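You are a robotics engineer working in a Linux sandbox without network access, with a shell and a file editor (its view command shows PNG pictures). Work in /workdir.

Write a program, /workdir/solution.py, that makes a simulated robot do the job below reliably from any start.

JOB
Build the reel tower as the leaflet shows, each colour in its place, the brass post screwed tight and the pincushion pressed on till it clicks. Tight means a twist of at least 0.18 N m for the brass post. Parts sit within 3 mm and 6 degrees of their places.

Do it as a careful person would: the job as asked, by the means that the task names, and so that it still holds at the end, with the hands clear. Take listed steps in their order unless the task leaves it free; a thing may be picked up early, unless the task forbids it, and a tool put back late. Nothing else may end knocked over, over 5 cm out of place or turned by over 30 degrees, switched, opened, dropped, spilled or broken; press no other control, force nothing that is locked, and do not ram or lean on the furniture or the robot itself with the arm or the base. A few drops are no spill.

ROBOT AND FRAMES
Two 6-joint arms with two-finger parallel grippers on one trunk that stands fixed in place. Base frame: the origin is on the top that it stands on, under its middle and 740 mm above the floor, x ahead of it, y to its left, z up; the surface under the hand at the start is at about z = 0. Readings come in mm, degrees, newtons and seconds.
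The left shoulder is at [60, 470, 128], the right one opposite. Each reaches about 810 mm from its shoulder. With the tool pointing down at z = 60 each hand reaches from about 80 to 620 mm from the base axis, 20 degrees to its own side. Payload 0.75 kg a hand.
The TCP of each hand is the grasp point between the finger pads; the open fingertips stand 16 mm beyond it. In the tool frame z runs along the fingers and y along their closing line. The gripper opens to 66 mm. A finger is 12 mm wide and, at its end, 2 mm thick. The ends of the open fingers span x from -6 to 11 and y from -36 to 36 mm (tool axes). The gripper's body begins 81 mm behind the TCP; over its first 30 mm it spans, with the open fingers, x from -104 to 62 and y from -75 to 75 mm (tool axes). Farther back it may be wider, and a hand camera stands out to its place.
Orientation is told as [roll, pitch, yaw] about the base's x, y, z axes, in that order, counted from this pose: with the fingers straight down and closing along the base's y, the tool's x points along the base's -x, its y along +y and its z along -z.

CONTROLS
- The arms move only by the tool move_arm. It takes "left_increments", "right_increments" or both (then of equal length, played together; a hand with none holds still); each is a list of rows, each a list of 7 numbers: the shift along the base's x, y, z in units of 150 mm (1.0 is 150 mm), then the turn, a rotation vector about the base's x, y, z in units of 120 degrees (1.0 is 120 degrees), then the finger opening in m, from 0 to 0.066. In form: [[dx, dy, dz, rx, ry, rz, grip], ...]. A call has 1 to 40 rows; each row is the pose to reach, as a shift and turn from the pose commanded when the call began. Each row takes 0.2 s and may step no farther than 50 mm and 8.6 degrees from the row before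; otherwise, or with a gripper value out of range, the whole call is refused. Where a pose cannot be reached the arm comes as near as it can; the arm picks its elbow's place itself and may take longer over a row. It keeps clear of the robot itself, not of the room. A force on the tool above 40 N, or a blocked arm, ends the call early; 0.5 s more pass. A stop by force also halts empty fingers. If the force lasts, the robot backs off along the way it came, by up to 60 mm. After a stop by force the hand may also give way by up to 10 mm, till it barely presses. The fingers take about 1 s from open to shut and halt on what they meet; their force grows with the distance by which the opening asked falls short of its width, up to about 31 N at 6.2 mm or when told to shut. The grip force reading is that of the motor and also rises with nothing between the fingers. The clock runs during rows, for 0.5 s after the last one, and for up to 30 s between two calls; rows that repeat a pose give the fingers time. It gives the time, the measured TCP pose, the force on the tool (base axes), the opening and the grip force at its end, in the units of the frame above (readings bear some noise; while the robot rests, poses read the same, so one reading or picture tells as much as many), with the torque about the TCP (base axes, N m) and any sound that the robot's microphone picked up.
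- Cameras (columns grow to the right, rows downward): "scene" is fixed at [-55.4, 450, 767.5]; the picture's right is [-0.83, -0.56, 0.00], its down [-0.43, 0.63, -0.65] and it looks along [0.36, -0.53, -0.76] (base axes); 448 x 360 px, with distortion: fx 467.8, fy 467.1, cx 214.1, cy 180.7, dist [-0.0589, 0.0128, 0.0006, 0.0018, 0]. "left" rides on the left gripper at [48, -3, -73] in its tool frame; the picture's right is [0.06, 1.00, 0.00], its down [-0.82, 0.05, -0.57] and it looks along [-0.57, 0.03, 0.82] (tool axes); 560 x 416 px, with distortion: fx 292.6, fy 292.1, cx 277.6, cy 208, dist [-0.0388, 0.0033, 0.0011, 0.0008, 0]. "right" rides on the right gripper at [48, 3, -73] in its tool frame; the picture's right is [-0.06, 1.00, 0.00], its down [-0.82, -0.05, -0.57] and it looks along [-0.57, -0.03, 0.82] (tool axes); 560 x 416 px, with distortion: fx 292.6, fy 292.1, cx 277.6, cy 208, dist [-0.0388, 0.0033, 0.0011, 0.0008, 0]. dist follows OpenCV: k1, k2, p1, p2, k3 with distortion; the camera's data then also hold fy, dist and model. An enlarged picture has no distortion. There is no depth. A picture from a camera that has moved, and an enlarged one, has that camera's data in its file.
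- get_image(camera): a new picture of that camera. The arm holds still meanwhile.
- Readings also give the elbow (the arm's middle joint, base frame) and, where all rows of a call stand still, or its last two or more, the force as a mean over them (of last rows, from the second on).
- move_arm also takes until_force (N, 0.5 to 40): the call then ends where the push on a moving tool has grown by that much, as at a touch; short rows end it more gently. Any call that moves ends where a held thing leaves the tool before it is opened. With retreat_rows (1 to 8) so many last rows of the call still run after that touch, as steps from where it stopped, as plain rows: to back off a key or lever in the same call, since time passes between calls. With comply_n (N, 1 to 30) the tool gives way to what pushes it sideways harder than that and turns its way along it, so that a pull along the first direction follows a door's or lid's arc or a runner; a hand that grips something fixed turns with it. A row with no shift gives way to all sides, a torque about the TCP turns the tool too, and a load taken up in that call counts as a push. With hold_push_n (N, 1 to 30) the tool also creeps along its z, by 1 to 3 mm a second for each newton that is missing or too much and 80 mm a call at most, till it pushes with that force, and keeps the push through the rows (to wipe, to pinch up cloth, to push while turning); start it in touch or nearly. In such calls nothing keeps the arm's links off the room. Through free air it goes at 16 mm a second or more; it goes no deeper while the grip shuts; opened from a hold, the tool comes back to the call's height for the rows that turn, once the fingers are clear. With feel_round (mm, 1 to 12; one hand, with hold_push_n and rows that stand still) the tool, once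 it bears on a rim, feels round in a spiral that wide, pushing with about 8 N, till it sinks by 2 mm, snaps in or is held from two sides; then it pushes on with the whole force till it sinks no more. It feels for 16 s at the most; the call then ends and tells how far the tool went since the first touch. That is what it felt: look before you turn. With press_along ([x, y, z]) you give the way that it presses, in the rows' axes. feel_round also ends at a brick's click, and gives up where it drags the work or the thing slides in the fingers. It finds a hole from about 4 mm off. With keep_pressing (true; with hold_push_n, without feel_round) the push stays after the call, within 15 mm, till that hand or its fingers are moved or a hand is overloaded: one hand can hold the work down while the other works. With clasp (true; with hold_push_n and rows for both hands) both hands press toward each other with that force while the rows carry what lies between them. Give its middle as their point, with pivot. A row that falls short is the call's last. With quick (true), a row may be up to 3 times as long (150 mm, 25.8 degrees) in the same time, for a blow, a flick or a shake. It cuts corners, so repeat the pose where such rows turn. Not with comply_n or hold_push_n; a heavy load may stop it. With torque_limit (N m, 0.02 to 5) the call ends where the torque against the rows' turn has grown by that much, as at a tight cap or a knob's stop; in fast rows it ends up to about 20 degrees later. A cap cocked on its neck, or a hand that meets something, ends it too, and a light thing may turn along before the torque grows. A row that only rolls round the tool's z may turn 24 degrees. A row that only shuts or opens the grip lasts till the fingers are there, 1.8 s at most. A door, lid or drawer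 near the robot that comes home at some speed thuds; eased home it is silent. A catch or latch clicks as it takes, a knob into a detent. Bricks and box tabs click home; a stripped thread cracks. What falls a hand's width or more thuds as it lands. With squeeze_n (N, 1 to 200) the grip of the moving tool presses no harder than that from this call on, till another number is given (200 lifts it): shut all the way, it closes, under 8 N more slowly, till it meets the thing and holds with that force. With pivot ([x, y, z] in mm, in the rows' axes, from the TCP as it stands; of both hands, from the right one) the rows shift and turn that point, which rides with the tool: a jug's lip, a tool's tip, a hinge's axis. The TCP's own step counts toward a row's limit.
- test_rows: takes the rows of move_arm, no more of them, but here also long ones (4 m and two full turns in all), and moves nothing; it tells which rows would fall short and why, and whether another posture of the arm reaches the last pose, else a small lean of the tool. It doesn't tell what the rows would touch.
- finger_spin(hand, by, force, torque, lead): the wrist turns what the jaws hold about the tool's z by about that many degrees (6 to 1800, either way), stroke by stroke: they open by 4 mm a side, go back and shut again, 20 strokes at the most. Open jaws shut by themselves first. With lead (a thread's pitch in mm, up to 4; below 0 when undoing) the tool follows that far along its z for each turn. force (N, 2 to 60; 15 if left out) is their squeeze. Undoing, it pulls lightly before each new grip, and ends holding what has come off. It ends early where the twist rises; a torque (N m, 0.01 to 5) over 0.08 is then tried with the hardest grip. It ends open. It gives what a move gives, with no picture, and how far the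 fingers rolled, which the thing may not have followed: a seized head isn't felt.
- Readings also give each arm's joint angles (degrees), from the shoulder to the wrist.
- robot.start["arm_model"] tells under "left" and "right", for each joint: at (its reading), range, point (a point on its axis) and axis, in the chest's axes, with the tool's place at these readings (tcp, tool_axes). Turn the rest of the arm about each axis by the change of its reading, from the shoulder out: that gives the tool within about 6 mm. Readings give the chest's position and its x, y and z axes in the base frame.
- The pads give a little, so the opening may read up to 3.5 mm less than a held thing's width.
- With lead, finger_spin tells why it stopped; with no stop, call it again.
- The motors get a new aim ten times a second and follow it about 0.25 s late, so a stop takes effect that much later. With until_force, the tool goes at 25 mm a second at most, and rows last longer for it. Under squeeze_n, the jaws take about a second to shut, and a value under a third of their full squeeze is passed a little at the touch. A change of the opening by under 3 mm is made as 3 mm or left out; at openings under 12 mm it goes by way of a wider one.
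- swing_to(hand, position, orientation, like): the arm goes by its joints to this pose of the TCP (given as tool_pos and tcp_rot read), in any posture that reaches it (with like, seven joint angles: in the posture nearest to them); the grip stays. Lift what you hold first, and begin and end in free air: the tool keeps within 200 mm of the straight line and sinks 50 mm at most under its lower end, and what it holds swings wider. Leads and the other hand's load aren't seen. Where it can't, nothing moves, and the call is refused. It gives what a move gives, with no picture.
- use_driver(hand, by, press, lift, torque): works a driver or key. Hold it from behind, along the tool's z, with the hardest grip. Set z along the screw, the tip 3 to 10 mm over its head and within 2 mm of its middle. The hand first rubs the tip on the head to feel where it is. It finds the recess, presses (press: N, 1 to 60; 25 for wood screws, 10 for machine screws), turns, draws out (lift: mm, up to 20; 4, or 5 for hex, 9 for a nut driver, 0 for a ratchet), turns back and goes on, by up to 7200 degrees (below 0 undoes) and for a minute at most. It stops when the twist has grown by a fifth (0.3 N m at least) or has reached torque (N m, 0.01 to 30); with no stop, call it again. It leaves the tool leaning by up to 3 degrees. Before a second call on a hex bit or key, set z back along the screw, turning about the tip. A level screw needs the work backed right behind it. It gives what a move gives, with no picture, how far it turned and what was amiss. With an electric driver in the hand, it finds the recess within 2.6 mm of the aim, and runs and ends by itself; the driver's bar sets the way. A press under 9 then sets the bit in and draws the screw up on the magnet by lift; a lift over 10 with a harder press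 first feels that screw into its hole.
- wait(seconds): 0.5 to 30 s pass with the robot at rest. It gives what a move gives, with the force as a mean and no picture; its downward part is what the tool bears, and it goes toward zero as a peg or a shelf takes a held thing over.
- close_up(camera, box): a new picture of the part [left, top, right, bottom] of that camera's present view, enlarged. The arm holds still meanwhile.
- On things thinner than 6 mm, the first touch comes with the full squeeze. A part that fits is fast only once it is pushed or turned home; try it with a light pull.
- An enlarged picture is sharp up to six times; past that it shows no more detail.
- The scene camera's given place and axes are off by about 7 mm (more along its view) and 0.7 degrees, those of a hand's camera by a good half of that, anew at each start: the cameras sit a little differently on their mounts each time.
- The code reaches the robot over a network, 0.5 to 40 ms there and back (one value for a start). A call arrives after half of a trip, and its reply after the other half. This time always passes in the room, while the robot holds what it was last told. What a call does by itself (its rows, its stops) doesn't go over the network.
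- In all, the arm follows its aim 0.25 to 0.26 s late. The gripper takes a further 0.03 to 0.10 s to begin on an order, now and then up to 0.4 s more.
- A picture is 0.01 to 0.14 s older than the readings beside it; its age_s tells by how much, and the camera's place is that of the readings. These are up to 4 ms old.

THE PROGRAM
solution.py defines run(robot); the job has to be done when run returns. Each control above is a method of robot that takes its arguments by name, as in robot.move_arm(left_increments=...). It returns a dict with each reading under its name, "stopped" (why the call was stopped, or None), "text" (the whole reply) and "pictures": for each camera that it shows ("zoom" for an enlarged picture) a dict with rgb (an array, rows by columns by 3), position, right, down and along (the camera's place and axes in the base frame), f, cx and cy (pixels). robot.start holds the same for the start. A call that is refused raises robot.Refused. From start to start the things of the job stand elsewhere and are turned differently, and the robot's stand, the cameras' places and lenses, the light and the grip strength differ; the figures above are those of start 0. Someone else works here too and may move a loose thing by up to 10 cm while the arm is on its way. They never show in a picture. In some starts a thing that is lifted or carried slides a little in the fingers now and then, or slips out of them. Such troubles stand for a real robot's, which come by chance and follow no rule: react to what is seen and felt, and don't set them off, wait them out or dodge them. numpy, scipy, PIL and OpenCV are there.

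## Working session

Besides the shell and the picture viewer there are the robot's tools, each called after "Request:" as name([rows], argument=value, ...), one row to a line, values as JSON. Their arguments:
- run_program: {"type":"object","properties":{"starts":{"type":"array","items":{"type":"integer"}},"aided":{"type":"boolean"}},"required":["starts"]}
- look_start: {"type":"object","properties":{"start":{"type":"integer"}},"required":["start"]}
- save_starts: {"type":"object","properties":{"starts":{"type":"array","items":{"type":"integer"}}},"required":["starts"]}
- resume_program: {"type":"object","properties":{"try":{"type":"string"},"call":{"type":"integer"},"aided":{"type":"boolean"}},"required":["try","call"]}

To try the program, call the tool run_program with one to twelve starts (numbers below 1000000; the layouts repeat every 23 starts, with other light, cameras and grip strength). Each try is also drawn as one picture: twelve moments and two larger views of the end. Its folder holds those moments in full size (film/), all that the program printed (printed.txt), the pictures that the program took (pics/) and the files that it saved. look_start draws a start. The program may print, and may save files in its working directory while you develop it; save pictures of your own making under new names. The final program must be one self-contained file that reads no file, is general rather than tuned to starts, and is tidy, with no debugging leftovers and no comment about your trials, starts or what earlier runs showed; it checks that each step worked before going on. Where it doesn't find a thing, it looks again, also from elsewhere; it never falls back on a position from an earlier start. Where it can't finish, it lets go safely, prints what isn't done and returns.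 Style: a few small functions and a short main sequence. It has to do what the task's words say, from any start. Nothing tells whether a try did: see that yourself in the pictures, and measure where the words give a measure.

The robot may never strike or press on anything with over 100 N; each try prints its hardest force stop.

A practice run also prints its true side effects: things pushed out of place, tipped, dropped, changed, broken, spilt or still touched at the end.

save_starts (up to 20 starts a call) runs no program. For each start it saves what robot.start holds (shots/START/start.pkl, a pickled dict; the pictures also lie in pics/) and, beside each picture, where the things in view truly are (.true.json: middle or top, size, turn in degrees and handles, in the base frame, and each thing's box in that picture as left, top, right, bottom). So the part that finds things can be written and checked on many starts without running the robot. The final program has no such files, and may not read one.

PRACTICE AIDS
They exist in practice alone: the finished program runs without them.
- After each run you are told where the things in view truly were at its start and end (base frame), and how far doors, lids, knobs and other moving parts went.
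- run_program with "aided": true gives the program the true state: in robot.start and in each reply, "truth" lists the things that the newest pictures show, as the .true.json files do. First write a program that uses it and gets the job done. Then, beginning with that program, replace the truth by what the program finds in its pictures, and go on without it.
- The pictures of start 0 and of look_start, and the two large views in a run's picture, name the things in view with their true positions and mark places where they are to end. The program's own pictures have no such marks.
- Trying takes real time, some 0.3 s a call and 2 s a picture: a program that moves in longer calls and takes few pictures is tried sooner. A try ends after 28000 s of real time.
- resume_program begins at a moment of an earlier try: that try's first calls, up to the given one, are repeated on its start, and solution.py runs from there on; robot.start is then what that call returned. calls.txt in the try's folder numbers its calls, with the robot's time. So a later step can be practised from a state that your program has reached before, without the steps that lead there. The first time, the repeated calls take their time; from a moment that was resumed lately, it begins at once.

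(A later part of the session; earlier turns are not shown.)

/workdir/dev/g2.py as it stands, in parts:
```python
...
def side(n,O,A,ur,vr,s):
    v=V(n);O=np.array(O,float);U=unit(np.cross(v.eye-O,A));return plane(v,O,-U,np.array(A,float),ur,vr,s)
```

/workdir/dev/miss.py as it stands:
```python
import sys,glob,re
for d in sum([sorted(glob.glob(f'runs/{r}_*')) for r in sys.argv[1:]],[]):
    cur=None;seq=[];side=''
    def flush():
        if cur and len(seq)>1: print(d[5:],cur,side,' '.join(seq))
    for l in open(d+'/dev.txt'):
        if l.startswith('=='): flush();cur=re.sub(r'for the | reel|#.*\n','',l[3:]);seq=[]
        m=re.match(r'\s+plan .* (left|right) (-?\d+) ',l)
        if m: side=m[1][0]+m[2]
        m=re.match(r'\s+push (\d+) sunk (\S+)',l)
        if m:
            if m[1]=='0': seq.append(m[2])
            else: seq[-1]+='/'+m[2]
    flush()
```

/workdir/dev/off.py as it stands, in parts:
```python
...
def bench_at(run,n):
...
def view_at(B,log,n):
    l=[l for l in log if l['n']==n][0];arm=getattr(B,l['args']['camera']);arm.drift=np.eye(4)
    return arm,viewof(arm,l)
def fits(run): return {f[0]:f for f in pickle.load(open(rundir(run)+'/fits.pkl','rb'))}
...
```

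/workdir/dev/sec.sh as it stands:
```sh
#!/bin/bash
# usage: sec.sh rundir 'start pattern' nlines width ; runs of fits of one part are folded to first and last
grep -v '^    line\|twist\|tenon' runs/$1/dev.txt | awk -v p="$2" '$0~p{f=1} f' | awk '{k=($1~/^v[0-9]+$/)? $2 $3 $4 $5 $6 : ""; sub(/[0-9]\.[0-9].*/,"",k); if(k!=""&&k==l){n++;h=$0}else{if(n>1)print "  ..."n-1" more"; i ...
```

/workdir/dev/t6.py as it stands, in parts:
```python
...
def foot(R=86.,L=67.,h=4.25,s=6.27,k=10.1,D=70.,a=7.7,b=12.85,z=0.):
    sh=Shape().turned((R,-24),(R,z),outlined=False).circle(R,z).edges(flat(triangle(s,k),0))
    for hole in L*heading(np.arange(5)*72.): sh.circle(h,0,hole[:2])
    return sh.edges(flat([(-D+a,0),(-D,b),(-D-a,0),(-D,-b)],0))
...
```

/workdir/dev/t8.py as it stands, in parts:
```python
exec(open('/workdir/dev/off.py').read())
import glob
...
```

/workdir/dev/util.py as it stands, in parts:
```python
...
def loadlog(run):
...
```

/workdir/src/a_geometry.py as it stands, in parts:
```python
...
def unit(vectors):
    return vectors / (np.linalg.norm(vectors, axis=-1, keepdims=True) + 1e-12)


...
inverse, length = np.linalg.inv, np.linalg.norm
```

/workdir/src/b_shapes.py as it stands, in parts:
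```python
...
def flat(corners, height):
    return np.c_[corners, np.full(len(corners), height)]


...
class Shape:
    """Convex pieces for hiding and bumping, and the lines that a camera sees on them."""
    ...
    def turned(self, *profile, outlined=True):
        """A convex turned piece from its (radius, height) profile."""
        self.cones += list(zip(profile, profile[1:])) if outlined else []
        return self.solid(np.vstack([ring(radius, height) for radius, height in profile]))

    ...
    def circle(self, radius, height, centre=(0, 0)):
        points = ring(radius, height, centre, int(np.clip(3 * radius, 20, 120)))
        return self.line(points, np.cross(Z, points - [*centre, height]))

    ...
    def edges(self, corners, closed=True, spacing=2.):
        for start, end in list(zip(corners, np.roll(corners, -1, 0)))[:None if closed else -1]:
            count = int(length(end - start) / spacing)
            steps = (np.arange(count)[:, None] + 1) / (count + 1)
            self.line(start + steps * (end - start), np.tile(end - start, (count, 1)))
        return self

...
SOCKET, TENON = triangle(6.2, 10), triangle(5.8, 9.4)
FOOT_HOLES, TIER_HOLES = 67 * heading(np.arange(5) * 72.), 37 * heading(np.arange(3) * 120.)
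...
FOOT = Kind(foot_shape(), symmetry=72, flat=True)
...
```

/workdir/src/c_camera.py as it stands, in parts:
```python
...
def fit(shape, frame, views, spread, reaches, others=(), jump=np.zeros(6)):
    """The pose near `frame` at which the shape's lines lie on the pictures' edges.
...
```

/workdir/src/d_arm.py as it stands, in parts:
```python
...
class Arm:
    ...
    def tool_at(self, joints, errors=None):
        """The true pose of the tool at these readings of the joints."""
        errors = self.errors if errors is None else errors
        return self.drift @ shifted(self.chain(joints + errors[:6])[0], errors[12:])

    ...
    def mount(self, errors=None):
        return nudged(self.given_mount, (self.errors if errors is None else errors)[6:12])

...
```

Request:
run_program(starts=[48,49,50,52,54,56,58,61,63,64,65,66])

```text
start 48: the program ran to its end; ended at 877 s after 663 calls; force stops 0; side effects: none; picture: runs/029_start48/film.png
truly, at the start (base frame, mm): reel peg middle [255.0, 200.0, 40.0], turned -90.0 degrees; silk reel middle [285.0, -3.0, 31.0], turned 35.0 degrees; reel peg middle [255.0, 152.0, 40.0], turned -90.0 degrees; silk reel middle [131.0, -243.0, 13.0], turned -83.0 degrees; reel peg middle [255.0, 104.0, 40.0], turned -90.0 degrees; silk reel middle [385.0, -482.0, 31.0], turned -14.0 degrees; reel peg middle [255.0, 56.0, 40.0], turned -90.0 degrees; silk reel middle [179.0, -73.0, 31.0], turned -30.0 degrees; reel peg middle [310.0, 200.0, 40.0], turned -90.0 degrees; reel peg middle [310.0, 152.0, 40.0], turned -90.0 degrees; silk reel middle [418.0, -390.0, 31.0], turned 55.0 degrees; reel peg middle [310.0, 104.0, 40.0], turned -90.0 degrees; silk reel middle [220.0, -502.0, 31.0], turned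 28.0 degrees; reel peg middle [310.0, 56.0, 40.0], turned -90.0 degrees; silk reel middle [470.0, -282.0, 31.0], turned -18.0 degrees; tower column middle [417.0, -72.0, 67.0], turned -2.0 degrees
truly, at the end (base frame, mm): reel peg middle [321.0, -56.0, 50.0], turned -101.0 degrees; silk reel middle [245.0, -80.0, 55.0], turned 19.0 degrees; reel peg middle [367.0, -120.0, 50.0], turned -122.0 degrees; silk reel middle [321.0, -56.0, 55.0], turned 120.0 degrees; silk reel middle [367.0, -120.0, 55.0], turned 31.0 degrees; reel peg middle [338.0, -122.0, 142.0], turned 17.0 degrees; silk reel middle [321.0, -184.0, 55.0], turned -60.0 degrees; silk reel middle [247.0, -159.0, 55.0], turned -129.0 degrees; reel peg middle [246.0, -159.0, 50.0], turned -5.0 degrees; silk reel middle [283.0, -86.0, 144.0], turned 162.0 degrees; reel peg middle [284.0, -87.0, 142.0], turned -90.0 degrees; silk reel middle [338.0, -122.0, 144.0], turned 43.0 degrees; reel peg middle [280.0, -151.0, 142.0], turned -89.0 degrees; silk reel middle [281.0, -151.0, 144.0], turned 12.0 degrees; tower column middle [300.0, -120.0, 78.0], turned 28.0 degrees; upper tier middle [310.0, -120.0, 115.0], turned -93.0 degrees
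The tower is built.

start 49: the program ran to its end; ended at 1008 s after 807 calls; force stops 0; side effects: none; picture: runs/029_start49/film.png
truly, at the start (base frame, mm): reel peg middle [255.0, 200.0, 40.0], turned -90.0 degrees; silk reel middle [283.0, -2.0, 31.0], turned 54.0 degrees; reel peg middle [255.0, 152.0, 40.0], turned -90.0 degrees; silk reel middle [271.0, -468.0, 31.0], turned -40.0 degrees; reel peg middle [255.0, 104.0, 40.0], turned -90.0 degrees; silk reel middle [321.0, -466.0, 31.0], turned 8.0 degrees; reel peg middle [255.0, 56.0, 40.0], turned -90.0 degrees; silk reel middle [183.0, -433.0, 31.0], turned 136.0 degrees; reel peg middle [310.0, 200.0, 40.0], turned -90.0 degrees; silk reel middle [197.0, -362.0, 31.0], turned 87.0 degrees; reel peg middle [310.0, 152.0, 40.0], turned -90.0 degrees; silk reel middle [387.0, -479.0, 31.0], turned 6.0 degrees; reel peg middle [310.0, 104.0, 40.0], turned -90.0 degrees; silk reel middle [210.0, -238.0, 31.0], turned -74.0 degrees; reel peg middle [310.0, 56.0, 40.0], turned -90.0 degrees; silk reel middle [431.0, -71.0, 31.0], turned 143.0 degrees
truly, at the end (base frame, mm): reel peg middle [321.0, -56.0, 50.0], turned -79.0 degrees; silk reel middle [245.0, -80.0, 55.0], turned 39.0 degrees; reel peg middle [367.0, -119.0, 50.0], turned -123.0 degrees; silk reel middle [322.0, -55.0, 55.0], turned 19.0 degrees; reel peg middle [320.0, -183.0, 50.0], turned -89.0 degrees; silk reel middle [367.0, -119.0, 55.0], turned 53.0 degrees; reel peg middle [338.0, -121.0, 142.0], turned 25.0 degrees; silk reel middle [320.0, -182.0, 55.0], turned -150.0 degrees; silk reel middle [246.0, -158.0, 55.0], turned 102.0 degrees; silk reel middle [283.0, -86.0, 144.0], turned 140.0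 degrees; reel peg middle [283.0, -87.0, 142.0], turned -94.0 degrees; silk reel middle [338.0, -121.0, 144.0], turned -93.0 degrees; reel peg middle [281.0, -150.0, 142.0], turned -89.0 degrees; silk reel middle [281.0, -150.0, 144.0], turned 138.0 degrees; tower column middle [300.0, -119.0, 78.0], turned 150.0 degrees; upper tier middle [295.0, -127.0, 115.0], turned 148.0 degrees
Trying again: the peg for the orange reel is not home.
Trying again: the column is not home.
The tower is built.

start 50: the program ran to its end; ended at 990 s after 804 calls; force stops 0; side effects: none; picture: runs/029_start50/film.png
truly, at the start (base frame, mm): reel peg middle [255.0, 200.0, 40.0], turned -90.0 degrees; silk reel middle [413.0, -125.0, 31.0], turned 11.0 degrees; reel peg middle [255.0, 152.0, 40.0], turned -90.0 degrees; silk reel middle [199.0, -507.0, 31.0], turned 136.0 degrees; reel peg middle [255.0, 104.0, 40.0], turned -90.0 degrees; silk reel middle [350.0, -461.0, 31.0], turned -135.0 degrees; reel peg middle [255.0, 56.0, 40.0], turned -90.0 degrees; silk reel middle [127.0, -289.0, 22.0], turned 135.0 degrees; reel peg middle [310.0, 200.0, 40.0], turned -90.0 degrees; silk reel middle [243.0, -363.0, 31.0], turned -162.0 degrees; reel peg middle [310.0, 152.0, 40.0], turned -90.0 degrees; silk reel middle [295.0, -489.0, 31.0], turned 168.0 degrees; reel peg middle [310.0, 104.0, 40.0], turned -90.0 degrees; silk reel middle [195.0, -272.0, 31.0], turned 54.0 degrees; reel peg middle [310.0, 56.0, 40.0], turned -90.0 degrees; silk reel middle [310.0, 18.0, 31.0], turned 146.0 degrees
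truly, at the end (base frame, mm): reel peg middle [321.0, -56.0, 50.0], turned -100.0 degrees; silk reel middle [247.0, -79.0, 55.0], turned 73.0 degrees; reel peg middle [368.0, -119.0, 50.0], turned -124.0 degrees; silk reel middle [322.0, -55.0, 55.0], turned 151.0 degrees; reel peg middle [321.0, -183.0, 50.0], turned -121.0 degrees; silk reel middle [368.0, -119.0, 55.0], turned -105.0 degrees; reel peg middle [338.0, -120.0, 142.0], turned 14.0 degrees; silk reel middle [321.0, -183.0, 55.0], turned 90.0 degrees; silk reel middle [245.0, -159.0, 55.0], turned -132.0 degrees; reel peg middle [246.0, -159.0, 50.0], turned -106.0 degrees; silk reel middle [282.0, -86.0, 144.0], turned 10.0 degrees; reel peg middle [282.0, -87.0, 142.0], turned -87.0 degrees; silk reel middle [338.0, -120.0, 144.0], turned -7.0 degrees; reel peg middle [282.0, -151.0, 142.0], turned -110.0 degrees; silk reel middle [282.0, -150.0, 144.0], turned 101.0 degrees; tower column middle [300.0, -120.0, 78.0], turned -90.0 degrees
Trying again: the peg for the blue reel is not home.
Trying again: the peg for the red reel is not home.
Trying again: the red reel is not home.
Trying again: the peg for the pink reel is not home.
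Trying again: the right arm was stopped: stopped in row 9 (right hand): the held thing left the tool; the commanded pose is now the measured one.
The tower is built.

start 52: the program ran to its end; ended at 1022 s after 779 calls; force stops 0; side effects: none; picture: runs/029_start52/film.png
truly, at the start (base frame, mm): reel peg middle [255.0, 200.0, 40.0], turned -90.0 degrees; silk reel middle [317.0, -248.0, 31.0], turned 52.0 degrees; reel peg middle [255.0, 152.0, 40.0], turned -90.0 degrees; silk reel middle [201.0, -387.0, 31.0], turned 1.0 degrees; reel peg middle [255.0, 104.0, 40.0], turned -90.0 degrees; silk reel middle [308.0, -500.0, 31.0], turned -115.0 degrees; reel peg middle [255.0, 56.0, 40.0], turned -90.0 degrees; silk reel middle [225.0, 10.0, 31.0], turned 41.0 degrees; reel peg middle [310.0, 200.0, 40.0], turned -90.0 degrees; reel peg middle [310.0, 152.0, 40.0], turned -90.0 degrees; silk reel middle [393.0, -450.0, 31.0], turned -162.0 degrees; reel peg middle [310.0, 104.0, 40.0], turned -90.0 degrees; silk reel middle [124.0, -205.0, 22.0], turned 4.0 degrees; reel peg middle [311.0, 55.0, 40.0], turned -79.0 degrees; silk reel middle [466.0, -187.0, 31.0], turned -158.0 degrees; tower column middle [307.0, 19.0, 24.0], turned 83.0 degrees
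truly, at the end (base frame, mm): silk reel middle [246.0, -80.0, 55.0], turned 52.0 degrees; reel peg middle [367.0, -120.0, 50.0], turned -124.0 degrees; silk reel middle [321.0, -55.0, 55.0], turned 31.0 degrees; reel peg middle [321.0, -183.0, 50.0], turned -124.0 degrees; silk reel middle [366.0, -120.0, 55.0], turned -56.0 degrees; reel peg middle [337.0, -120.0, 142.0], turned 29.0 degrees; silk reel middle [321.0, -183.0, 55.0], turned 27.0 degrees; silk reel middle [246.0, -158.0, 55.0], turned -145.0 degrees; reel peg middle [246.0, -159.0, 50.0], turned 11.0 degrees; silk reel middle [282.0, -86.0, 144.0], turned -45.0 degrees; reel peg middle [282.0, -87.0, 142.0], turned -104.0 degrees; silk reel middle [338.0, -120.0, 144.0], turned -72.0 degrees; silk reel middle [282.0, -151.0, 144.0], turned -129.0 degrees; tower column middle [300.0, -120.0, 78.0], turned -90.0 degrees; upper tier middle [295.0, -111.0, 115.0], turned 29.0 degrees; brass post middle [300.0, -120.0, 152.0], turned 94.0 degrees
The tower is built.

start 54: the program ran to its end; ended at 1008 s after 798 calls; force stops 0; side effects: none; picture: runs/029_start54/film.png
truly, at the start (base frame, mm): reel peg middle [255.0, 200.0, 40.0], turned -90.0 degrees; silk reel middle [457.0, -153.0, 31.0], turned 124.0 degrees; reel peg middle [255.0, 152.0, 40.0], turned -90.0 degrees; silk reel middle [270.0, -463.0, 31.0], turned 11.0 degrees; reel peg middle [255.0, 104.0, 40.0], turned -90.0 degrees; silk reel middle [362.0, -504.0, 31.0], turned -26.0 degrees; reel peg middle [255.0, 56.0, 40.0], turned -90.0 degrees; silk reel middle [249.0, -364.0, 31.0], turned 39.0 degrees; reel peg middle [310.0, 200.0, 40.0], turned -90.0 degrees; silk reel middle [186.0, -214.0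, 31.0], turned 81.0 degrees; reel peg middle [310.0, 152.0, 40.0], turned -90.0 degrees; silk reel middle [407.0, -369.0, 31.0], turned -10.0 degrees; reel peg middle [310.0, 104.0, 40.0], turned -90.0 degrees; silk reel middle [200.0, -366.0, 31.0], turned -64.0 degrees; reel peg middle [310.0, 56.0, 40.0], turned -90.0 degrees; silk reel middle [408.0, -247.0, 31.0], turned -59.0 degrees
truly, at the end (base frame, mm): reel peg middle [321.0, -56.0, 50.0], turned -104.0 degrees; silk reel middle [246.0, -79.0, 55.0], turned 154.0 degrees; reel peg middle [367.0, -120.0, 50.0], turned -120.0 degrees; silk reel middle [321.0, -56.0, 55.0], turned 72.0 degrees; silk reel middle [368.0, -120.0, 55.0], turned 20.0 degrees; reel peg middle [337.0, -119.0, 142.0], turned 16.0 degrees; silk reel middle [321.0, -184.0, 55.0], turned 57.0 degrees; silk reel middle [246.0, -159.0, 55.0], turned 80.0 degrees; reel peg middle [246.0, -159.0, 50.0], turned -106.0 degrees; silk reel middle [281.0, -87.0, 144.0], turned 95.0 degrees; reel peg middle [281.0, -88.0, 142.0], turned -83.0 degrees; silk reel middle [337.0, -119.0, 144.0], turned -93.0 degrees; reel peg middle [282.0, -152.0, 142.0], turned -78.0 degrees; silk reel middle [283.0, -153.0, 144.0], turned -29.0 degrees; tower column middle [300.0, -119.0, 78.0], turned 32.0 degrees; upper tier middle [310.0, -119.0, 115.0], turned -89.0 degrees
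Trying again: the column cannot be lined up with its seat.
Trying again: the column is not home.
Trying again: the peg for the pink reel is not home.
Trying again: the purple reel is not home.
Trying again: the purple reel is not home.
Trying again: the purple reel is not home.
Trying again: the purple reel is not home.
Trying again: the purple reel is not home.
Trying again: the purple reel is not home.
Trying again: the purple reel is not home.
Stopping: the purple reel cannot be fitted.
Not fitted: purple reel, pincushion.

start 56: the program ran to its end; ended at 947 s after 746 calls; force stops 0; side effects: none; picture: runs/029_start56/film.png
truly, at the start (base frame, mm): reel peg middle [255.0, 200.0, 40.0], turned -90.0 degrees; silk reel middle [474.0, -81.0, 31.0], turned -29.0 degrees; reel peg middle [255.0, 152.0, 40.0], turned -90.0 degrees; silk reel middle [186.0, -311.0, 31.0], turned 8.0 degrees; reel peg middle [255.0, 104.0, 40.0], turned -90.0 degrees; silk reel middle [401.0, -407.0, 31.0], turned -115.0 degrees; reel peg middle [255.0, 56.0, 40.0], turned -90.0 degrees; silk reel middle [232.0, -351.0, 31.0], turned 25.0 degrees; reel peg middle [310.0, 200.0, 40.0], turned -90.0 degrees; silk reel middle [243.0, -245.0, 31.0], turned -142.0 degrees; reel peg middle [310.0, 152.0, 40.0], turned -90.0 degrees; silk reel middle [364.0, -351.0, 31.0], turned 126.0 degrees; reel peg middle [310.0, 104.0, 40.0], turned -90.0 degrees; silk reel middle [143.0, -201.0, 22.0], turned -51.0 degrees; reel peg middle [310.0, 56.0, 40.0], turned -90.0 degrees; silk reel middle [416.0, -123.0, 31.0], turned -87.0 degrees
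truly, at the end (base frame, mm): reel peg middle [321.0, -56.0, 50.0], turned -103.0 degrees; silk reel middle [246.0, -80.0, 55.0], turned -14.0 degrees; reel peg middle [367.0, -120.0, 50.0], turned -125.0 degrees; silk reel middle [321.0, -56.0, 55.0], turned 23.0 degrees; silk reel middle [368.0, -120.0, 55.0], turned -86.0 degrees; reel peg middle [337.0, -121.0, 142.0], turned 8.0 degrees; silk reel middle [322.0, -184.0, 55.0], turned 125.0 degrees; reel peg middle [246.0, -80.0, 50.0], turned -104.0 degrees; silk reel middle [246.0, -160.0, 55.0], turned -128.0 degrees; reel peg middle [246.0, -159.0, 50.0], turned 1.0 degrees; silk reel middle [282.0, -87.0, 144.0], turned -130.0 degrees; reel peg middle [282.0, -87.0, 142.0], turned -89.0 degrees; silk reel middle [337.0, -121.0, 144.0], turned -127.0 degrees; reel peg middle [281.0, -151.0, 142.0], turned -88.0 degrees; silk reel middle [281.0, -151.0, 144.0], turned -178.0 degrees; tower column middle [300.0, -120.0, 78.0], turned -90.0 degrees
Trying again: the peg for the red reel is not home.
Trying again: the peg for the orange reel is not home.
Trying again: the green reel is not where it was.
Trying again: the column cannot be lined up with its seat.
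The tower is built.

start 58: the program ran to its end; ended at 1059 s after 865 calls; force stops 0; side effects: none; picture: runs/029_start58/film.png
truly, at the start (base frame, mm): silk reel middle [315.0, -328.0, 31.0], turned -90.0 degrees; silk reel middle [149.0, -316.0, 13.0], turned -89.0 degrees; silk reel middle [369.0, -382.0, 31.0], turned -115.0 degrees; silk reel middle [248.0, -249.0, 31.0], turned -54.0 degrees; silk reel middle [207.0, -349.0, 31.0], turned 98.0 degrees; silk reel middle [467.0, -405.0, 31.0], turned -107.0 degrees; reel peg middle [310.0, 104.0, 40.0], turned -90.0 degrees; silk reel middle [184.0, -408.0, 31.0], turned 8.0 degrees; reel peg middle [310.0, 56.0, 40.0], turned -90.0 degrees; silk reel middle [432.0, -133.0, 31.0], turned 149.0 degrees; tower column middle [494.0, 13.0, 67.0], turned -146.0 degrees; upper tier middle [442.0, 179.0, 16.0], turned 84.0 degrees; brass post middle [470.0, -44.0, 22.0], turned 148.0 degrees; tower pincushion middle [362.0, -495.0, 25.0], turned -91.0 degrees; tower foot middle [300.0, -120.0, 21.0], turned -90.0 degrees; grey project board middle [340.0, -120.0, 12.0], turned -90.0 degrees
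truly, at the end (base frame, mm): reel peg middle [321.0, -56.0, 50.0], turned -98.0 degrees; silk reel middle [247.0, -79.0, 55.0], turned -61.0 degrees; reel peg middle [367.0, -119.0, 50.0], turned -101.0 degrees; silk reel middle [322.0, -55.0, 55.0], turned -141.0 degrees; silk reel middle [368.0, -119.0, 55.0], turned -86.0 degrees; reel peg middle [338.0, -120.0, 142.0], turned 42.0 degrees; silk reel middle [321.0, -183.0, 55.0], turned -56.0 degrees; silk reel middle [246.0, -160.0, 55.0], turned 111.0 degrees; silk reel middle [282.0, -87.0, 144.0], turned 43.0 degrees; reel peg middle [282.0, -87.0, 142.0], turned -94.0 degrees; silk reel middle [338.0, -119.0, 144.0], turned -23.0 degrees; reel peg middle [282.0, -151.0, 142.0], turned -96.0 degrees; silk reel middle [282.0, -151.0, 144.0], turned 88.0 degrees; tower column middle [300.0, -119.0, 78.0], turned -89.0 degrees; upper tier middle [296.0, -111.0, 115.0], turned 29.0 degrees; brass post middle [300.0, -119.0, 152.0], turned -168.0 degrees
Trying again: the peg for the green reel is not home.
Trying again: the peg for the red reel is not home.
Trying again: the peg for the purple reel cannot be lined up with its seat.
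Trying again: the pink reel does not go in.
The tower is built.

start 61: the program ran to its end; ended at 905 s after 701 calls; force stops 0; side effects: none; picture: runs/029_start61/film.png
truly, at the start (base frame, mm): reel peg middle [255.0, 250.0, 40.0], turned -90.0 degrees; silk reel middle [444.0, -66.0, 31.0], turned -13.0 degrees; reel peg middle [255.0, 202.0, 40.0], turned -90.0 degrees; silk reel middle [134.0, -283.0, 13.0], turned -98.0 degrees; reel peg middle [255.0, 154.0, 40.0], turned -90.0 degrees; silk reel middle [363.0, -430.0, 31.0], turned 42.0 degrees; reel peg middle [255.0, 106.0, 40.0], turned -90.0 degrees; silk reel middle [180.0, -379.0, 31.0], turned 9.0 degrees; reel peg middle [310.0, 250.0, 40.0], turned -90.0 degrees; silk reel middle [272.0, -289.0, 31.0], turned 180.0 degrees; reel peg middle [310.0, 202.0, 40.0], turned -90.0 degrees; silk reel middle [454.0, -353.0, 31.0], turned -102.0 degrees; reel peg middle [310.0, 154.0, 40.0], turned -90.0 degrees; silk reel middle [130.0, -215.0, 13.0], turned -97.0 degrees; reel peg middle [310.0, 106.0, 40.0], turned -90.0 degrees; silk reel middle [474.0, -190.0, 31.0], turned 4.0 degrees
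truly, at the end (base frame, mm): reel peg middle [321.0, -6.0, 50.0], turned -107.0 degrees; silk reel middle [246.0, -31.0, 55.0], turned -13.0 degrees; reel peg middle [367.0, -70.0, 50.0], turned -69.0 degrees; silk reel middle [322.0, -6.0, 55.0], turned -119.0 degrees; reel peg middle [321.0, -133.0, 50.0], turned -121.0 degrees; silk reel middle [368.0, -71.0, 55.0], turned 87.0 degrees; silk reel middle [320.0, -133.0, 55.0], turned 24.0 degrees; reel peg middle [246.0, -31.0, 50.0], turned -123.0 degrees; silk reel middle [247.0, -110.0, 55.0], turned 158.0 degrees; reel peg middle [246.0, -109.0, 50.0], turned -93.0 degrees; silk reel middle [283.0, -37.0, 144.0], turned 2.0 degrees; reel peg middle [283.0, -37.0, 142.0], turned -88.0 degrees; silk reel middle [338.0, -71.0, 144.0], turned 44.0 degrees; reel peg middle [282.0, -101.0, 142.0], turned -110.0 degrees; silk reel middle [282.0, -101.0, 144.0], turned 17.0 degrees; tower column middle [300.0, -70.0, 78.0], turned 30.0 degrees
Trying again: the blue reel is not where it was.
The tower is built.

start 63: the program ran to its end; ended at 1056 s after 786 calls; force stops 0; side effects: none; picture: runs/029_start63/film.png
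truly, at the start (base frame, mm): reel peg middle [255.0, 200.0, 40.0], turned -90.0 degrees; silk reel middle [344.0, -282.0, 31.0], turned 100.0 degrees; reel peg middle [255.0, 152.0, 40.0], turned -90.0 degrees; silk reel middle [229.0, -492.0, 31.0], turned 14.0 degrees; reel peg middle [255.0, 104.0, 40.0], turned -90.0 degrees; silk reel middle [461.0, -409.0, 31.0], turned -64.0 degrees; reel peg middle [255.0, 56.0, 40.0], turned -90.0 degrees; silk reel middle [194.0, -325.0, 31.0], turned 141.0 degrees; reel peg middle [310.0, 200.0, 40.0], turned -90.0 degrees; silk reel middle [249.0, -255.0, 31.0], turned 56.0 degrees; reel peg middle [310.0, 152.0, 40.0], turned -90.0 degrees; silk reel middle [376.0, -507.0, 31.0], turned 176.0 degrees; reel peg middle [310.0, 104.0, 40.0], turned -90.0 degrees; silk reel middle [66.0, -301.0, 22.0], turned -99.0 degrees; reel peg middle [310.0, 56.0, 40.0], turned -90.0 degrees; silk reel middle [466.0, -281.0, 31.0], turned -124.0 degrees
truly, at the end (base frame, mm): reel peg middle [321.0, -56.0, 50.0], turned -89.0 degrees; silk reel middle [246.0, -80.0, 55.0], turned 130.0 degrees; reel peg middle [367.0, -120.0, 50.0], turned -124.0 degrees; silk reel middle [321.0, -57.0, 55.0], turned 67.0 degrees; reel peg middle [321.0, -183.0, 50.0], turned -121.0 degrees; silk reel middle [368.0, -120.0, 55.0], turned -29.0 degrees; silk reel middle [321.0, -183.0, 55.0], turned 141.0 degrees; silk reel middle [246.0, -160.0, 55.0], turned 70.0 degrees; silk reel middle [283.0, -86.0, 144.0], turned -49.0 degrees; reel peg middle [284.0, -86.0, 142.0], turned 149.0 degrees; silk reel middle [336.0, -122.0, 144.0], turned 137.0 degrees; reel peg middle [279.0, -150.0, 142.0], turned -92.0 degrees; silk reel middle [280.0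, -149.0, 144.0], turned -97.0 degrees; tower column middle [300.0, -120.0, 78.0], turned -92.0 degrees; upper tier middle [295.0, -127.0, 115.0], turned 146.0 degrees; brass post middle [300.0, -120.0, 152.0], turned 158.0 degrees
Trying again: the column does not go in.
Trying again: no hand can get at the column.
Trying again: the left arm was stopped: stopped in row 3 (left hand): the held thing left the tool; the commanded pose is now the measured one.
The tower is built.

start 64: the program ran to its end; ended at 1142 s after 974 calls; force stops 0; side effects: none; picture: runs/029_start64/film.png
truly, at the start (base frame, mm): reel peg middle [255.0, 300.0, 40.0], turned -90.0 degrees; silk reel middle [315.0, -228.0, 31.0], turned -90.0 degrees; reel peg middle [255.0, 252.0, 40.0], turned -90.0 degrees; silk reel middle [185.0, -340.0, 31.0], turned 175.0 degrees; reel peg middle [255.0, 204.0, 40.0], turned -90.0 degrees; silk reel middle [317.0, -284.0, 31.0], turned -76.0 degrees; reel peg middle [255.0, 156.0, 40.0], turned -90.0 degrees; silk reel middle [206.0, -262.0, 31.0], turned 23.0 degrees; reel peg middle [310.0, 300.0, 40.0], turned -90.0 degrees; silk reel middle [255.0, -344.0, 31.0], turned -90.0 degrees; reel peg middle [310.0, 252.0, 40.0], turned -90.0 degrees; silk reel middle [287.0, -442.0, 13.0], turned -2.0 degrees; reel peg middle [310.0, 204.0, 40.0], turned -90.0 degrees; silk reel middle [183.0, -443.0, 13.0], turned 172.0 degrees; reel peg middle [310.0, 156.0, 40.0], turned -90.0 degrees; silk reel middle [470.0, -96.0, 31.0], turned -13.0 degrees
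truly, at the end (base frame, mm): reel peg middle [321.0, 44.0, 50.0], turned -103.0 degrees; silk reel middle [247.0, 20.0, 55.0], turned -60.0 degrees; reel peg middle [367.0, -20.0, 50.0], turned -101.0 degrees; silk reel middle [320.0, 44.0, 55.0], turned -44.0 degrees; silk reel middle [366.0, -19.0, 55.0], turned -76.0 degrees; reel peg middle [337.0, -20.0, 142.0], turned -26.0 degrees; reel peg middle [246.0, 20.0, 50.0], turned -125.0 degrees; silk reel middle [245.0, -58.0, 55.0], turned -45.0 degrees; reel peg middle [246.0, -59.0, 50.0], turned -119.0 degrees; silk reel middle [281.0, 13.0, 144.0], turned -179.0 degrees; reel peg middle [282.0, 13.0, 142.0], turned -94.0 degrees; silk reel middle [337.0, -19.0, 144.0], turned -118.0 degrees; reel peg middle [281.0, -51.0, 142.0], turned -89.0 degrees; silk reel middle [282.0, -51.0, 144.0], turned 3.0 degrees; tower column middle [300.0, -20.0, 78.0], turned 30.0 degrees; upper tier middle [295.0, -11.0, 115.0], turned 30.0 degrees
Trying again: the column does not go in.
Trying again: the right arm was stopped: stopped in row 5 (right hand): the held thing left the tool; the commanded pose is now the measured one.
Trying again: the peg for the pink reel is not home.
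Trying again: the pink reel cannot be lined up with its seat.
Trying again: the pincushion is not where it was.
The tower is built.

start 65: the program ran to its end; ended at 871 s after 702 calls; force stops 0; side effects: none; picture: runs/029_start65/film.png
truly, at the start (base frame, mm): reel peg middle [255.0, 200.0, 40.0], turned -90.0 degrees; silk reel middle [448.0, -115.0, 31.0], turned 51.0 degrees; reel peg middle [255.0, 152.0, 40.0], turned -90.0 degrees; silk reel middle [161.0, -143.0, 22.0], turned -88.0 degrees; reel peg middle [255.0, 104.0, 40.0], turned -90.0 degrees; silk reel middle [330.0, -502.0, 31.0], turned 93.0 degrees; reel peg middle [255.0, 56.0, 40.0], turned -90.0 degrees; silk reel middle [198.0, -473.0, 31.0], turned 12.0 degrees; reel peg middle [310.0, 200.0, 40.0], turned -90.0 degrees; silk reel middle [250.0, -345.0, 31.0], turned 164.0 degrees; reel peg middle [310.0, 152.0, 40.0], turned -90.0 degrees; silk reel middle [320.0, -433.0, 31.0], turned -163.0 degrees; reel peg middle [310.0, 104.0, 40.0], turned -90.0 degrees; silk reel middle [262.0, -244.0, 31.0], turned -127.0 degrees; reel peg middle [310.0, 56.0, 40.0], turned -90.0 degrees; silk reel middle [355.0, -245.0, 31.0], turned -22.0 degrees
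truly, at the end (base frame, mm): reel peg middle [321.0, -56.0, 50.0], turned -106.0 degrees; silk reel middle [246.0, -81.0, 55.0], turned 66.0 degrees; reel peg middle [367.0, -120.0, 50.0], turned -121.0 degrees; silk reel middle [321.0, -56.0, 55.0], turned -104.0 degrees; reel peg middle [321.0, -183.0, 50.0], turned -123.0 degrees; silk reel middle [367.0, -120.0, 55.0], turned 139.0 degrees; reel peg middle [338.0, -120.0, 142.0], turned 17.0 degrees; silk reel middle [320.0, -183.0, 55.0], turned 72.0 degrees; silk reel middle [245.0, -159.0, 55.0], turned -166.0 degrees; reel peg middle [246.0, -159.0, 50.0], turned -2.0 degrees; silk reel middle [282.0, -87.0, 144.0], turned -58.0 degrees; reel peg middle [282.0, -87.0, 142.0], turned -107.0 degrees; silk reel middle [338.0, -120.0, 144.0], turned 112.0 degrees; reel peg middle [282.0, -151.0, 142.0], turned -93.0 degrees; silk reel middle [282.0, -151.0, 144.0], turned 8.0 degrees; upper tier middle [296.0, -111.0, 115.0], turned 30.0 degrees
The tower is built.

start 66: the program ran to its end; ended at 990 s after 791 calls; force stops 0; side effects: none; picture: runs/029_start66/film.png
truly, at the start (base frame, mm): reel peg middle [255.0, 200.0, 40.0], turned -90.0 degrees; silk reel middle [347.0, -270.0, 31.0], turned 75.0 degrees; reel peg middle [255.0, 152.0, 40.0], turned -90.0 degrees; silk reel middle [212.0, -509.0, 31.0], turned 134.0 degrees; reel peg middle [255.0, 104.0, 40.0], turned -90.0 degrees; silk reel middle [409.0, -355.0, 31.0], turned -64.0 degrees; reel peg middle [255.0, 56.0, 40.0], turned -90.0 degrees; reel peg middle [310.0, 200.0, 40.0], turned -90.0 degrees; reel peg middle [310.0, 152.0, 40.0], turned -90.0 degrees; silk reel middle [365.0, -440.0, 31.0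], turned 149.0 degrees; reel peg middle [310.0, 104.0, 40.0], turned -90.0 degrees; silk reel middle [141.0, -32.0, 13.0], turned 93.0 degrees; reel peg middle [310.0, 56.0, 40.0], turned -90.0 degrees; silk reel middle [454.0, -142.0, 31.0], turned 168.0 degrees; tower column middle [456.0, -227.0, 67.0], turned -20.0 degrees; upper tier middle [392.0, 186.0, 16.0], turned 111.0 degrees
truly, at the end (base frame, mm): reel peg middle [321.0, -56.0, 50.0], turned -91.0 degrees; silk reel middle [246.0, -80.0, 55.0], turned 105.0 degrees; reel peg middle [367.0, -119.0, 50.0], turned -121.0 degrees; silk reel middle [321.0, -56.0, 55.0], turned -150.0 degrees; reel peg middle [321.0, -183.0, 50.0], turned -124.0 degrees; silk reel middle [368.0, -119.0, 55.0], turned -33.0 degrees; reel peg middle [338.0, -120.0, 142.0], turned 3.0 degrees; silk reel middle [321.0, -183.0, 55.0], turned 179.0 degrees; silk reel middle [246.0, -158.0, 55.0], turned -148.0 degrees; reel peg middle [246.0, -159.0, 50.0], turned 15.0 degrees; silk reel middle [283.0, -86.0, 144.0], turned -104.0 degrees; reel peg middle [283.0, -87.0, 142.0], turned -105.0 degrees; silk reel middle [339.0, -120.0, 144.0], turned -165.0 degrees; reel peg middle [282.0, -151.0, 142.0], turned -84.0 degrees; silk reel middle [282.0, -150.0, 144.0], turned 150.0 degrees; upper tier middle [296.0, -127.0, 115.0], turned 149.0 degrees
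Trying again: the peg for the green reel is not home.
The tower is built.
```

```bash
cd /workdir; python3 dev/miss.py 029; dev/sec.sh 029_start54 '== purple reel try 0' 42 150
```

```text
029_start49 peg blue try 0  l34 0.3/0.5 0.7/0.8 5.9
029_start49 brass post try 2  r0 1.0/1.0 6.7
029_start49 peg white try 0  r12 3.1/4.4 5.0
029_start49 peg purple try 0  l24 0.4/0.5 6.6
029_start49 pincushion try 0  r12 0.4/0.9 4.3
029_start50 peg orange try 0  l12 -1.6/-1.6 0.7/6.6
029_start50 pincushion try 0  r0 3.6/3.6 4.6
029_start52 peg red try 0  l12 -0.3/-0.3 6.4
029_start54 peg green try 0  r12 -1.4/-1.5 6.8
029_start54 peg blue try 0  r24 -1.4/-1.2 4.5
029_start56 peg yellow try 0  r24 -1.2/-0.8 6.2
029_start58 tier try 0  l24 1.1/1.2 9.7
029_start58 peg pink try 0  r12 2.7/3.7 7.3
029_start58 peg purple try 1  l24 0.8/0.8 6.6
029_start58 pink try 0  r-24 2.5/3.7 2.1/2.6 2.9/3.5 1.0/1.9 1.9/2.5 2.9/3.4
029_start58 pincushion try 0  r0 3.1/3.6 3.7/4.1
029_start61 peg yellow try 0  l24 0.1/1.3 1.1/5.0
029_start61 peg red try 0  l0 -1.1/-1.1 4.6
029_start63 column try 0  r12 0.2/0.1 0.2/0.1 0.1/-0.0 0.3/0.3 1.9/2.0 0.4/0.4
029_start64 peg yellow try 0  l12 -1.0/-1.0 7.7
029_start64 column try 0  l12 -1.2/-1.2 1.4/1.5 -0.8/-0.8 0.4/0.5 -0.6/-0.6 0.0/0.0
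029_start64 purple try 0  r54 1.6/2.1 6.0
029_start64 pink try 2  r12 2.5/3.2 1.7/2.5 2.7/3.9 2.8/3.6 2.2/2.7 6.3
029_start65 peg orange try 0  l12 0.0/-0.0 4.9
029_start66 peg blue try 0  l34 -0.8/2.0 7.5
029_start66 peg orange try 0  l12 -0.8/-0.8 5.0
== purple try 0 # 702 t 898.4 cpu 106
 v187,v188 inspect purple 0.75 [-0.1 -0.2 0. 0 0. 0. ]
 plan purple 1.1 right 0 [16. 10. 114. 0. 54. 0] [61. 17. 81. 0. 81. -60.] at [401. -373. 31.] [0 0. 1.]
 v189 purple 0.95 [0.9 0.7 0.1 0.1 0 0. ]
 gripped # 709 F [1.9 0.3 7.0] w 24.9 29.8 
 v190 tier 0.80 [1.4 -0.9 -1.4 -0.1 0.2 0.1]
 v191 purple 0.86 [0.2 -0.2 -0.4 0.2 0.1 0. ]
 v192 peg purple 0.86 [0.2 0.1 0. 0.1 -0.1 0. ]
 push 0 sunk 6.3 off [0.1 0.7 -6.3] # 717 F [-1.2 -1.0 -0.2] w 24.9 29.4 
 home 0 left 3.0 # 718 F [1.7 4.3 7.1] w 24.9 30.5 
 home 5 left 2.7 # 719 F [0.9 2.8 10.1] w 24.9 29.9 
 home 10 left 2.8 # 720 F [-1.5 -0.3 7.0] w 24.9 29.7 
 v193 purple 0.82 [-0.1 0. 0. -0.2 -0.1 0 ]
 v194 purple 0.95 [-0.1 0. 3.3 0.2 0. 0. ]
TROUBLE the purple is not home
== purple try 1 # 726 t 924.5 cpu 109
 plan started purple 1.7 right 0 [61. 17. 81. 1. 81. -61.] [61. 17. 81. 0. 80. -61.] at [275. -89. 146.] [0 0 1.]
 v195 purple 0.96 [0.4 0.7 -0.6 -0.1 0.1 0. ]
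 gripped # 730 F [1.8 3.7 6.4] w 24.9 30.0 
 home 0 left 2.0 # 731 F [2.0 5.2 9.8] w 24.9 30.0 
 home 5 left 1.5 # 732 F [0.5 4.0 13.0] w 24.9 29.8 
 v196 purple 0.95 [0.1 0.3 3.6 0.2 0. 0. ]
TROUBLE the purple is not home
== purple try 2 # 737 t 933.9 cpu 109
 plan started purple 2.7 right 0 [60. 16. 82. 1. 81. 119.] [61. 17. 81. 0. 80. -61.] at [275. -89. 147.] [0 0 1.]
 v197 purple 0.89 [0.1 0.1 -1.2 -0.2 0 0 ]
 gripped # 744 F [-2.1 -4.3 0.0] w 24.6 29.8 
 home 0 left 1.9 # 745 F [3.3 5.6 6.6] w 24.6 30.1 
 home 5 left 1.9 # 746 F [-1.4 -0.3 7.5] w 24.6 29.7 
 v198 purple 0.94 [1.3 0.4 3.9 0 -0.1 0. ]
TROUBLE the purple is not home
== purple try 3 # 751 t 951.0 cpu 110
 plan started purple 3.4 left 24 [69. 35. 55. -1. 67. -9.] [69. 35. 56. -1. 66. -9.] at [276. -88. 147.] [0 0. 1.]
 v199 purple 0.96 [1.4 -0.5 -1.2 0. 0.3 0. ]
 gripped # 758 F [-2.0 5.8 -0.5] w 24.6 30.4 
 home 0 left 2.3 # 759 F [5.0 -10.4 2.0] w 24.6 29.0 
 home 5 left 2.3 # 760 F [2.7 -5.1 9.5] w 24.6 30.5 
 v200 purple 0.93 [1. -0.9 2.8 -0.1 0.2 0. ]
TROUBLE the purple is not home
== purple try 4 # 765 t 970.3 cpu 110
 plan started purple 3.9 left 24 [73. 38. 51. -15. 71. 28.] [69. 35. 56. -1. 66. -9.] at [276. -90. 146.] [0. 0. 1.]
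 v201 purple 0.97 [0.9 -0.1 -1.5 0.1 -0.1 0. ]
```

```bash
cd /workdir; for s in 49 50 56 58 66; do echo $s; grep -v '^    line\|tenon' runs/029_start$s/dev.txt | grep -B7 "is not home" | head -8 | sed -E 's/ +/ /g; s/peg for the/peg/' | cut -c1-130; done
```

```text
49
 gripped # 237 t 327.4 F [-0.9, 2.4, -0.5] w 6.7 33.0 
 v72 foot 0.84 [ 0.1 -0.3 -1.3 0. -0.4 -0.1]
 v73 peg orange reel 0.95 [ 0.8 -1.1 0.4 -1.6 -0.6 -0.2]
 push 0 sunk 4.2 off [ 0.3 -0.2 -4.2] # 243 t 334.7 F [0.7, -1.8, 2.6] w 6.7 33.2 
 home 0 left 1.2 # 244 t 335.6 F [5.3, -10.5, 2.7] w 6.7 33.3 
 v74 peg orange reel 0.89 [ 0.6 0.1 0.5 -0.4 -0.9 -0. ]
 v75 peg orange reel 0.91 [ 0.1 -0.1 2.8 -0.3 0.2 -0. ]
TROUBLE the peg orange reel is not home
50
 v40 foot 0.95 [ 0.4 -0.2 -2.9 0.1 0. -0. ]
 v41 peg blue reel 0.87 [-1.3 -2.3 -0.1 -2. 1.1 -0. ]
 push 0 sunk 4.9 off [-0.4 -0.7 -4.9] # 139 t 214.2 F [0.0, 0.5, 1.9] w 6.6 32.1 
 home 0 left 1.8 # 140 t 215.1 F [-1.3, -1.4, 11.5] w 6.6 31.7 
 home 5 left 1.7 # 141 t 215.8 F [-0.4, 0.8, 12.3] w 6.6 31.8 
 v42 peg blue reel 0.96 [-0.7 -1.5 0.7 -2.5 1.2 -0. ]
 v43 peg blue reel 0.96 [-0.1 -0.3 3.8 0.4 -0.3 -0. ]
TROUBLE the peg blue reel is not home
56
 v49 foot 0.84 [ 0.3 -0.1 -2. -0. 0.3 0.1]
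 v50 peg red reel 0.95 [ 0.6 -1.9 -0.8 -1.9 -1.3 0.3]
 push 0 sunk 7.4 off [-0.3 1.4 -7.4] # 192 t 282.8 F [-3.9, 10.0, -0.2] w 6.4 26.3 
 home 0 left 2.0 # 193 t 283.7 F [2.8, -10.6, 1.1] w 6.4 25.9 
 home 5 left 1.9 # 194 t 284.4 F [1.6, -4.3, 10.3] w 6.4 25.8 
 v51 peg red reel 0.97 [ 1. -1.2 -0.2 -0.7 -0.5 -0. ]
 v52 peg red reel 0.96 [-0.1 0.3 3. -0.2 -0.6 -0. ]
TROUBLE the peg red reel is not home
58
 gripped # 103 t 191.4 F [-0.5, -0.3, 2.0] w 6.7 32.6 
 v31 foot 0.94 [-0.7 -0.3 -2.2 0. 0.1 -0. ]
 v32 peg green reel 0.90 [-4. -2.1 1.5 -2.4 3.1 -0. ]
 push 0 sunk 5.2 off [-0.4 -0.1 -5.2] # 112 t 200.5 F [-0.9, -1.0, 0.7] w 6.7 33.2 
 home 0 left 1.0 # 113 t 201.4 F [0.9, 0.1, 11.5] w 6.7 32.9 
 v33 peg green reel 0.90 [ 0.6 0.1 0.4 -0.2 -0.5 -0.1]
 v34 peg green reel 0.98 [ 0.7 0.5 3.1 0.2 -0.2 -0. ]
TROUBLE the peg green reel is not home
66
 gripped # 83 t 155.1 F [1.0, 4.0, -0.1] w 6.6 29.5 
 v23 foot 0.86 [ 0.3 -0.3 -1.7 -0.1 0. 0. ]
 v24 peg green reel 0.93 [-3.5 -3.5 1.7 -2.8 2.3 -0. ]
 push 0 sunk 5.1 off [-0.2 -0.3 -5.1] # 93 t 165.3 F [-0.8, 0.5, 1.7] w 6.6 30.0 
 home 0 left 1.4 # 94 t 166.2 F [-0.2, 0.1, 9.2] w 6.6 30.2 
 v25 peg green reel 0.96 [-0.4 -0.3 0.4 -0.6 0.7 0. ]
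 v26 peg green reel 0.99 [-0.6 -0.2 2.6 0.4 -0.3 -0. ]
TROUBLE the peg green reel is not home
```

```bash
cd /workdir; cat > dev/t9.py <<'E'
exec(open('/workdir/dev/off.py').read())
import glob
rim=Shape().turned((86,-24),(86,0),outlined=False).circle(86,0)
holes=Shape()
for h in FOOT_HOLES: holes.circle(4.15,0,h[:2])
holes.edges(flat(SOCKET,0))
for d in sorted(glob.glob('runs/029_*'))[:int(sys.argv[1])]:
    run=d.split('/')[-1];B,_=bench_at(run,0);F=B.foot.frame;log=loadlog(run)
    print(run,'foot',F[:3,3],'mount',B.right.errors[6:9],B.left.errors[6:9],'sh',B.right.errors[12:],B.left.errors[12:])
    for a in B.arms:
        a.drift=np.eye(4);o=[]
        for q,T in a.sightings:
            C=a.tool_at(q)@a.mount();S=C@T;r=unit(F[:3,3]-C[:3,3]);o.append(f'{length(T[:3,3]):.0f}:{(S[:3,3]-F[:3,3])@r:.1f}')
        print('   far',a.side,*o)
    o=[]
    for k,f in fits(run).items():
        if f[1]=='foot' and len(f[2])==2 and len(o)<5 and f[5]>.5:
            arm,v=view_at(B,log,f[2][0][0]);arm,z=view_at(B,log,f[2][1][0])
            sp=[4,4,3,.3,.3,.3];r=[fit(FOOT.shape,F,vv,sp,(10,3,1.2))[2,3]-F[2,3] for vv in ([v],[z],[v,z])]
            o.append(f'{arm.side[0]} h{v.eye[2]-33:.0f} '+'/'.join(f'{x:.1f}' for x in r))
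    print('   near',' | '.join(o))
E
OMP_NUM_THREADS=1 timeout 570 python3 dev/t9.py 8
```

```text
029_start48 foot [ 305.   -119.15   33.  ] mount [-3.14  1.99  3.21] [1.77 0.8  0.14] sh [0.08 2.06 0.06] [-0.08 -2.06  0.14]
   far right 382:-0.3 301:-0.0 267:-0.2 250:-0.0 248:0.0 249:-0.4 271:0.2 329:0.3
   far left 294:-0.1 272:0.1 250:-0.4 251:0.2 251:0.1 268:-0.2 330:0.2
   near r h125 -0.6/-0.6/-0.6 | l h98 0.1/0.1/0.1 | r h110 -0.4/-0.5/-0.4 | l h125 0.1/0.4/0.1 | l h123 -0.5/-0.4/-0.4
029_start49 foot [ 302.88 -123.17   33.  ] mount [ 6.22  0.08 -7.88] [ 0.22  3.01 -5.26] sh [ 0.46 -3.45  0.06] [-0.46  3.45 -0.29]
   far right 347:-0.5 300:-0.0 272:0.1 250:0.7 248:-0.3 250:0.1 271:0.3 329:-0.5
   far left 313:-0.8 270:-1.2 254:1.7 252:2.0 252:0.6 271:0.1 328:-0.6
   near r h132 -1.6/-0.6/-1.4 | l h103 -0.2/-0.4/-0.2 | l h101 1.3/0.7/1.2 | l h103 0.4/0.1/0.3 | r h119 -1.4/-0.6/-1.5
029_start50 foot [ 293.34 -118.61   33.  ] mount [-3.63  1.32  2.25] [ 5.24 -1.61 -1.65] sh [0.68 0.41 0.02] [-0.68 -0.41 -0.45]
   far right 335:-0.0 299:-0.5 268:0.0 249:0.1 250:-0.2 250:0.1 272:0.6 329:-0.0
   far left 305:-0.1 268:-0.6 251:2.3 249:1.4 251:2.6 271:-0.4 328:-0.7
   near r h124 -1.6/-1.7/-1.7 | r h110 -3.0/-3.0/-2.9 | r h111 -1.9/-0.9/-1.8 | l h128 -1.5/-1.4/-1.5 | l h125 -0.9/-0.8/-0.9
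029_start52 foot [ 298.46 -121.71   33.  ] mount [ 1.73  4.22 -0.21] [-3.83 -0.38  2.13] sh [-0.21  0.56  0.8 ] [ 0.21 -0.56  0.17]
   far right 388:-0.6 302:0.2 267:-0.1 250:0.3 249:-0.0 248:-0.2 269:0.3 329:-0.1
   far left 296:-0.2 268:-0.0 248:0.3 250:-0.0 250:0.0 269:-0.1 330:0.1
   near r h127 -0.3/-0.1/-0.3 | l h101 -0.1/-0.1/-0.1 | r h110 -0.4/-0.4/-0.5 | l h123 0.0/0.4/0.0 | l h126 -0.2/0.2/-0.2
029_start54 foot [ 295.21 -122.27   33.  ] mount [-1.51 -1.02  1.28] [ 3.49  1.76 -5.78] sh [-0.37 -2.8   0.25] [ 0.37  2.8  -0.19]
   far right 334:-0.0 300:-0.2 268:-0.5 248:0.6 249:-0.3 250:-0.2 271:1.1 331:0.4
   far left 314:-1.4 271:-1.5 255:2.0 251:-0.1 254:1.4 271:0.7 329:-0.5
   near r h124 -1.6/-1.9/-1.7 | r h121 0.1/0.1/0.1 | r h109 -1.2/-1.1/-1.1 | r h106 0.3/0.5/0.4 | r h118 -1.6/-1.0/-1.7
029_start56 foot [ 300.18 -117.93   33.  ] mount [-1.48  0.16  9.37] [-2.95 -2.3   3.32] sh [ 0.78 -1.98 -0.1 ] [-0.78  1.98 -0.15]
   far right 328:0.2 297:-0.1 269:0.1 249:-0.5 249:-0.8 249:0.1 272:2.5 329:-0.1
   far left 301:-0.5 271:-0.5 255:1.9 252:1.4 251:0.6 268:-0.6 330:-0.3
   near r h118 -1.1/-0.4/-0.8 | l h98 -2.5/-1.4/-2.4 | r h102 -2.1/-1.1/-2.1 | r h103 -0.2/-0.2/-0.2 | l h122 -2.1/-1.0/-2.1
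029_start58 foot [ 301.55 -125.03   33.  ] mount [-2.04  3.44 -0.7 ] [ 5.35  0.83 -3.74] sh [-0.06  1.39 -0.13] [ 0.06 -1.39 -0.15]
   far right 383:-1.7 302:0.2 271:-0.6 250:-0.1 249:-0.2 250:0.4 269:0.9 331:0.2
   far left 296:-0.9 266:-1.7 254:1.5 251:0.1 249:0.2 268:0.4 329:-1.2
   near r h128 -2.1/-2.4/-2.3 | r h110 -1.1/-1.1/-1.0 | r h115 -1.2/-1.3/-1.3 | l h127 0.0/0.2/-0.0 | l h128 1.6/2.0/1.6
029_start61 foot [299.99 -66.63  33.  ] mount [ 7.87 -1.9  -0.36] [ 3.72 -3.8  -4.77] sh [ 0.73 -0.96  1.1 ] [-0.73  0.96  0.1 ]
   far right 348:-0.3 298:-0.1 271:-0.3 250:0.2 249:-0.2 251:0.1 272:0.4 330:0.1
   far left 314:-0.1 271:-0.3 242:-0.1 250:-0.0 247:-0.1 273:0.6 330:0.1
   near r h111 -0.9/-0.4/-0.7 | l h115 -0.6/-0.8/-0.8 | l h113 -0.8/-0.5/-0.6 | l h113 -1.1/-0.7/-0.9 | l h144 -0.8/-0.2/-1.0
```

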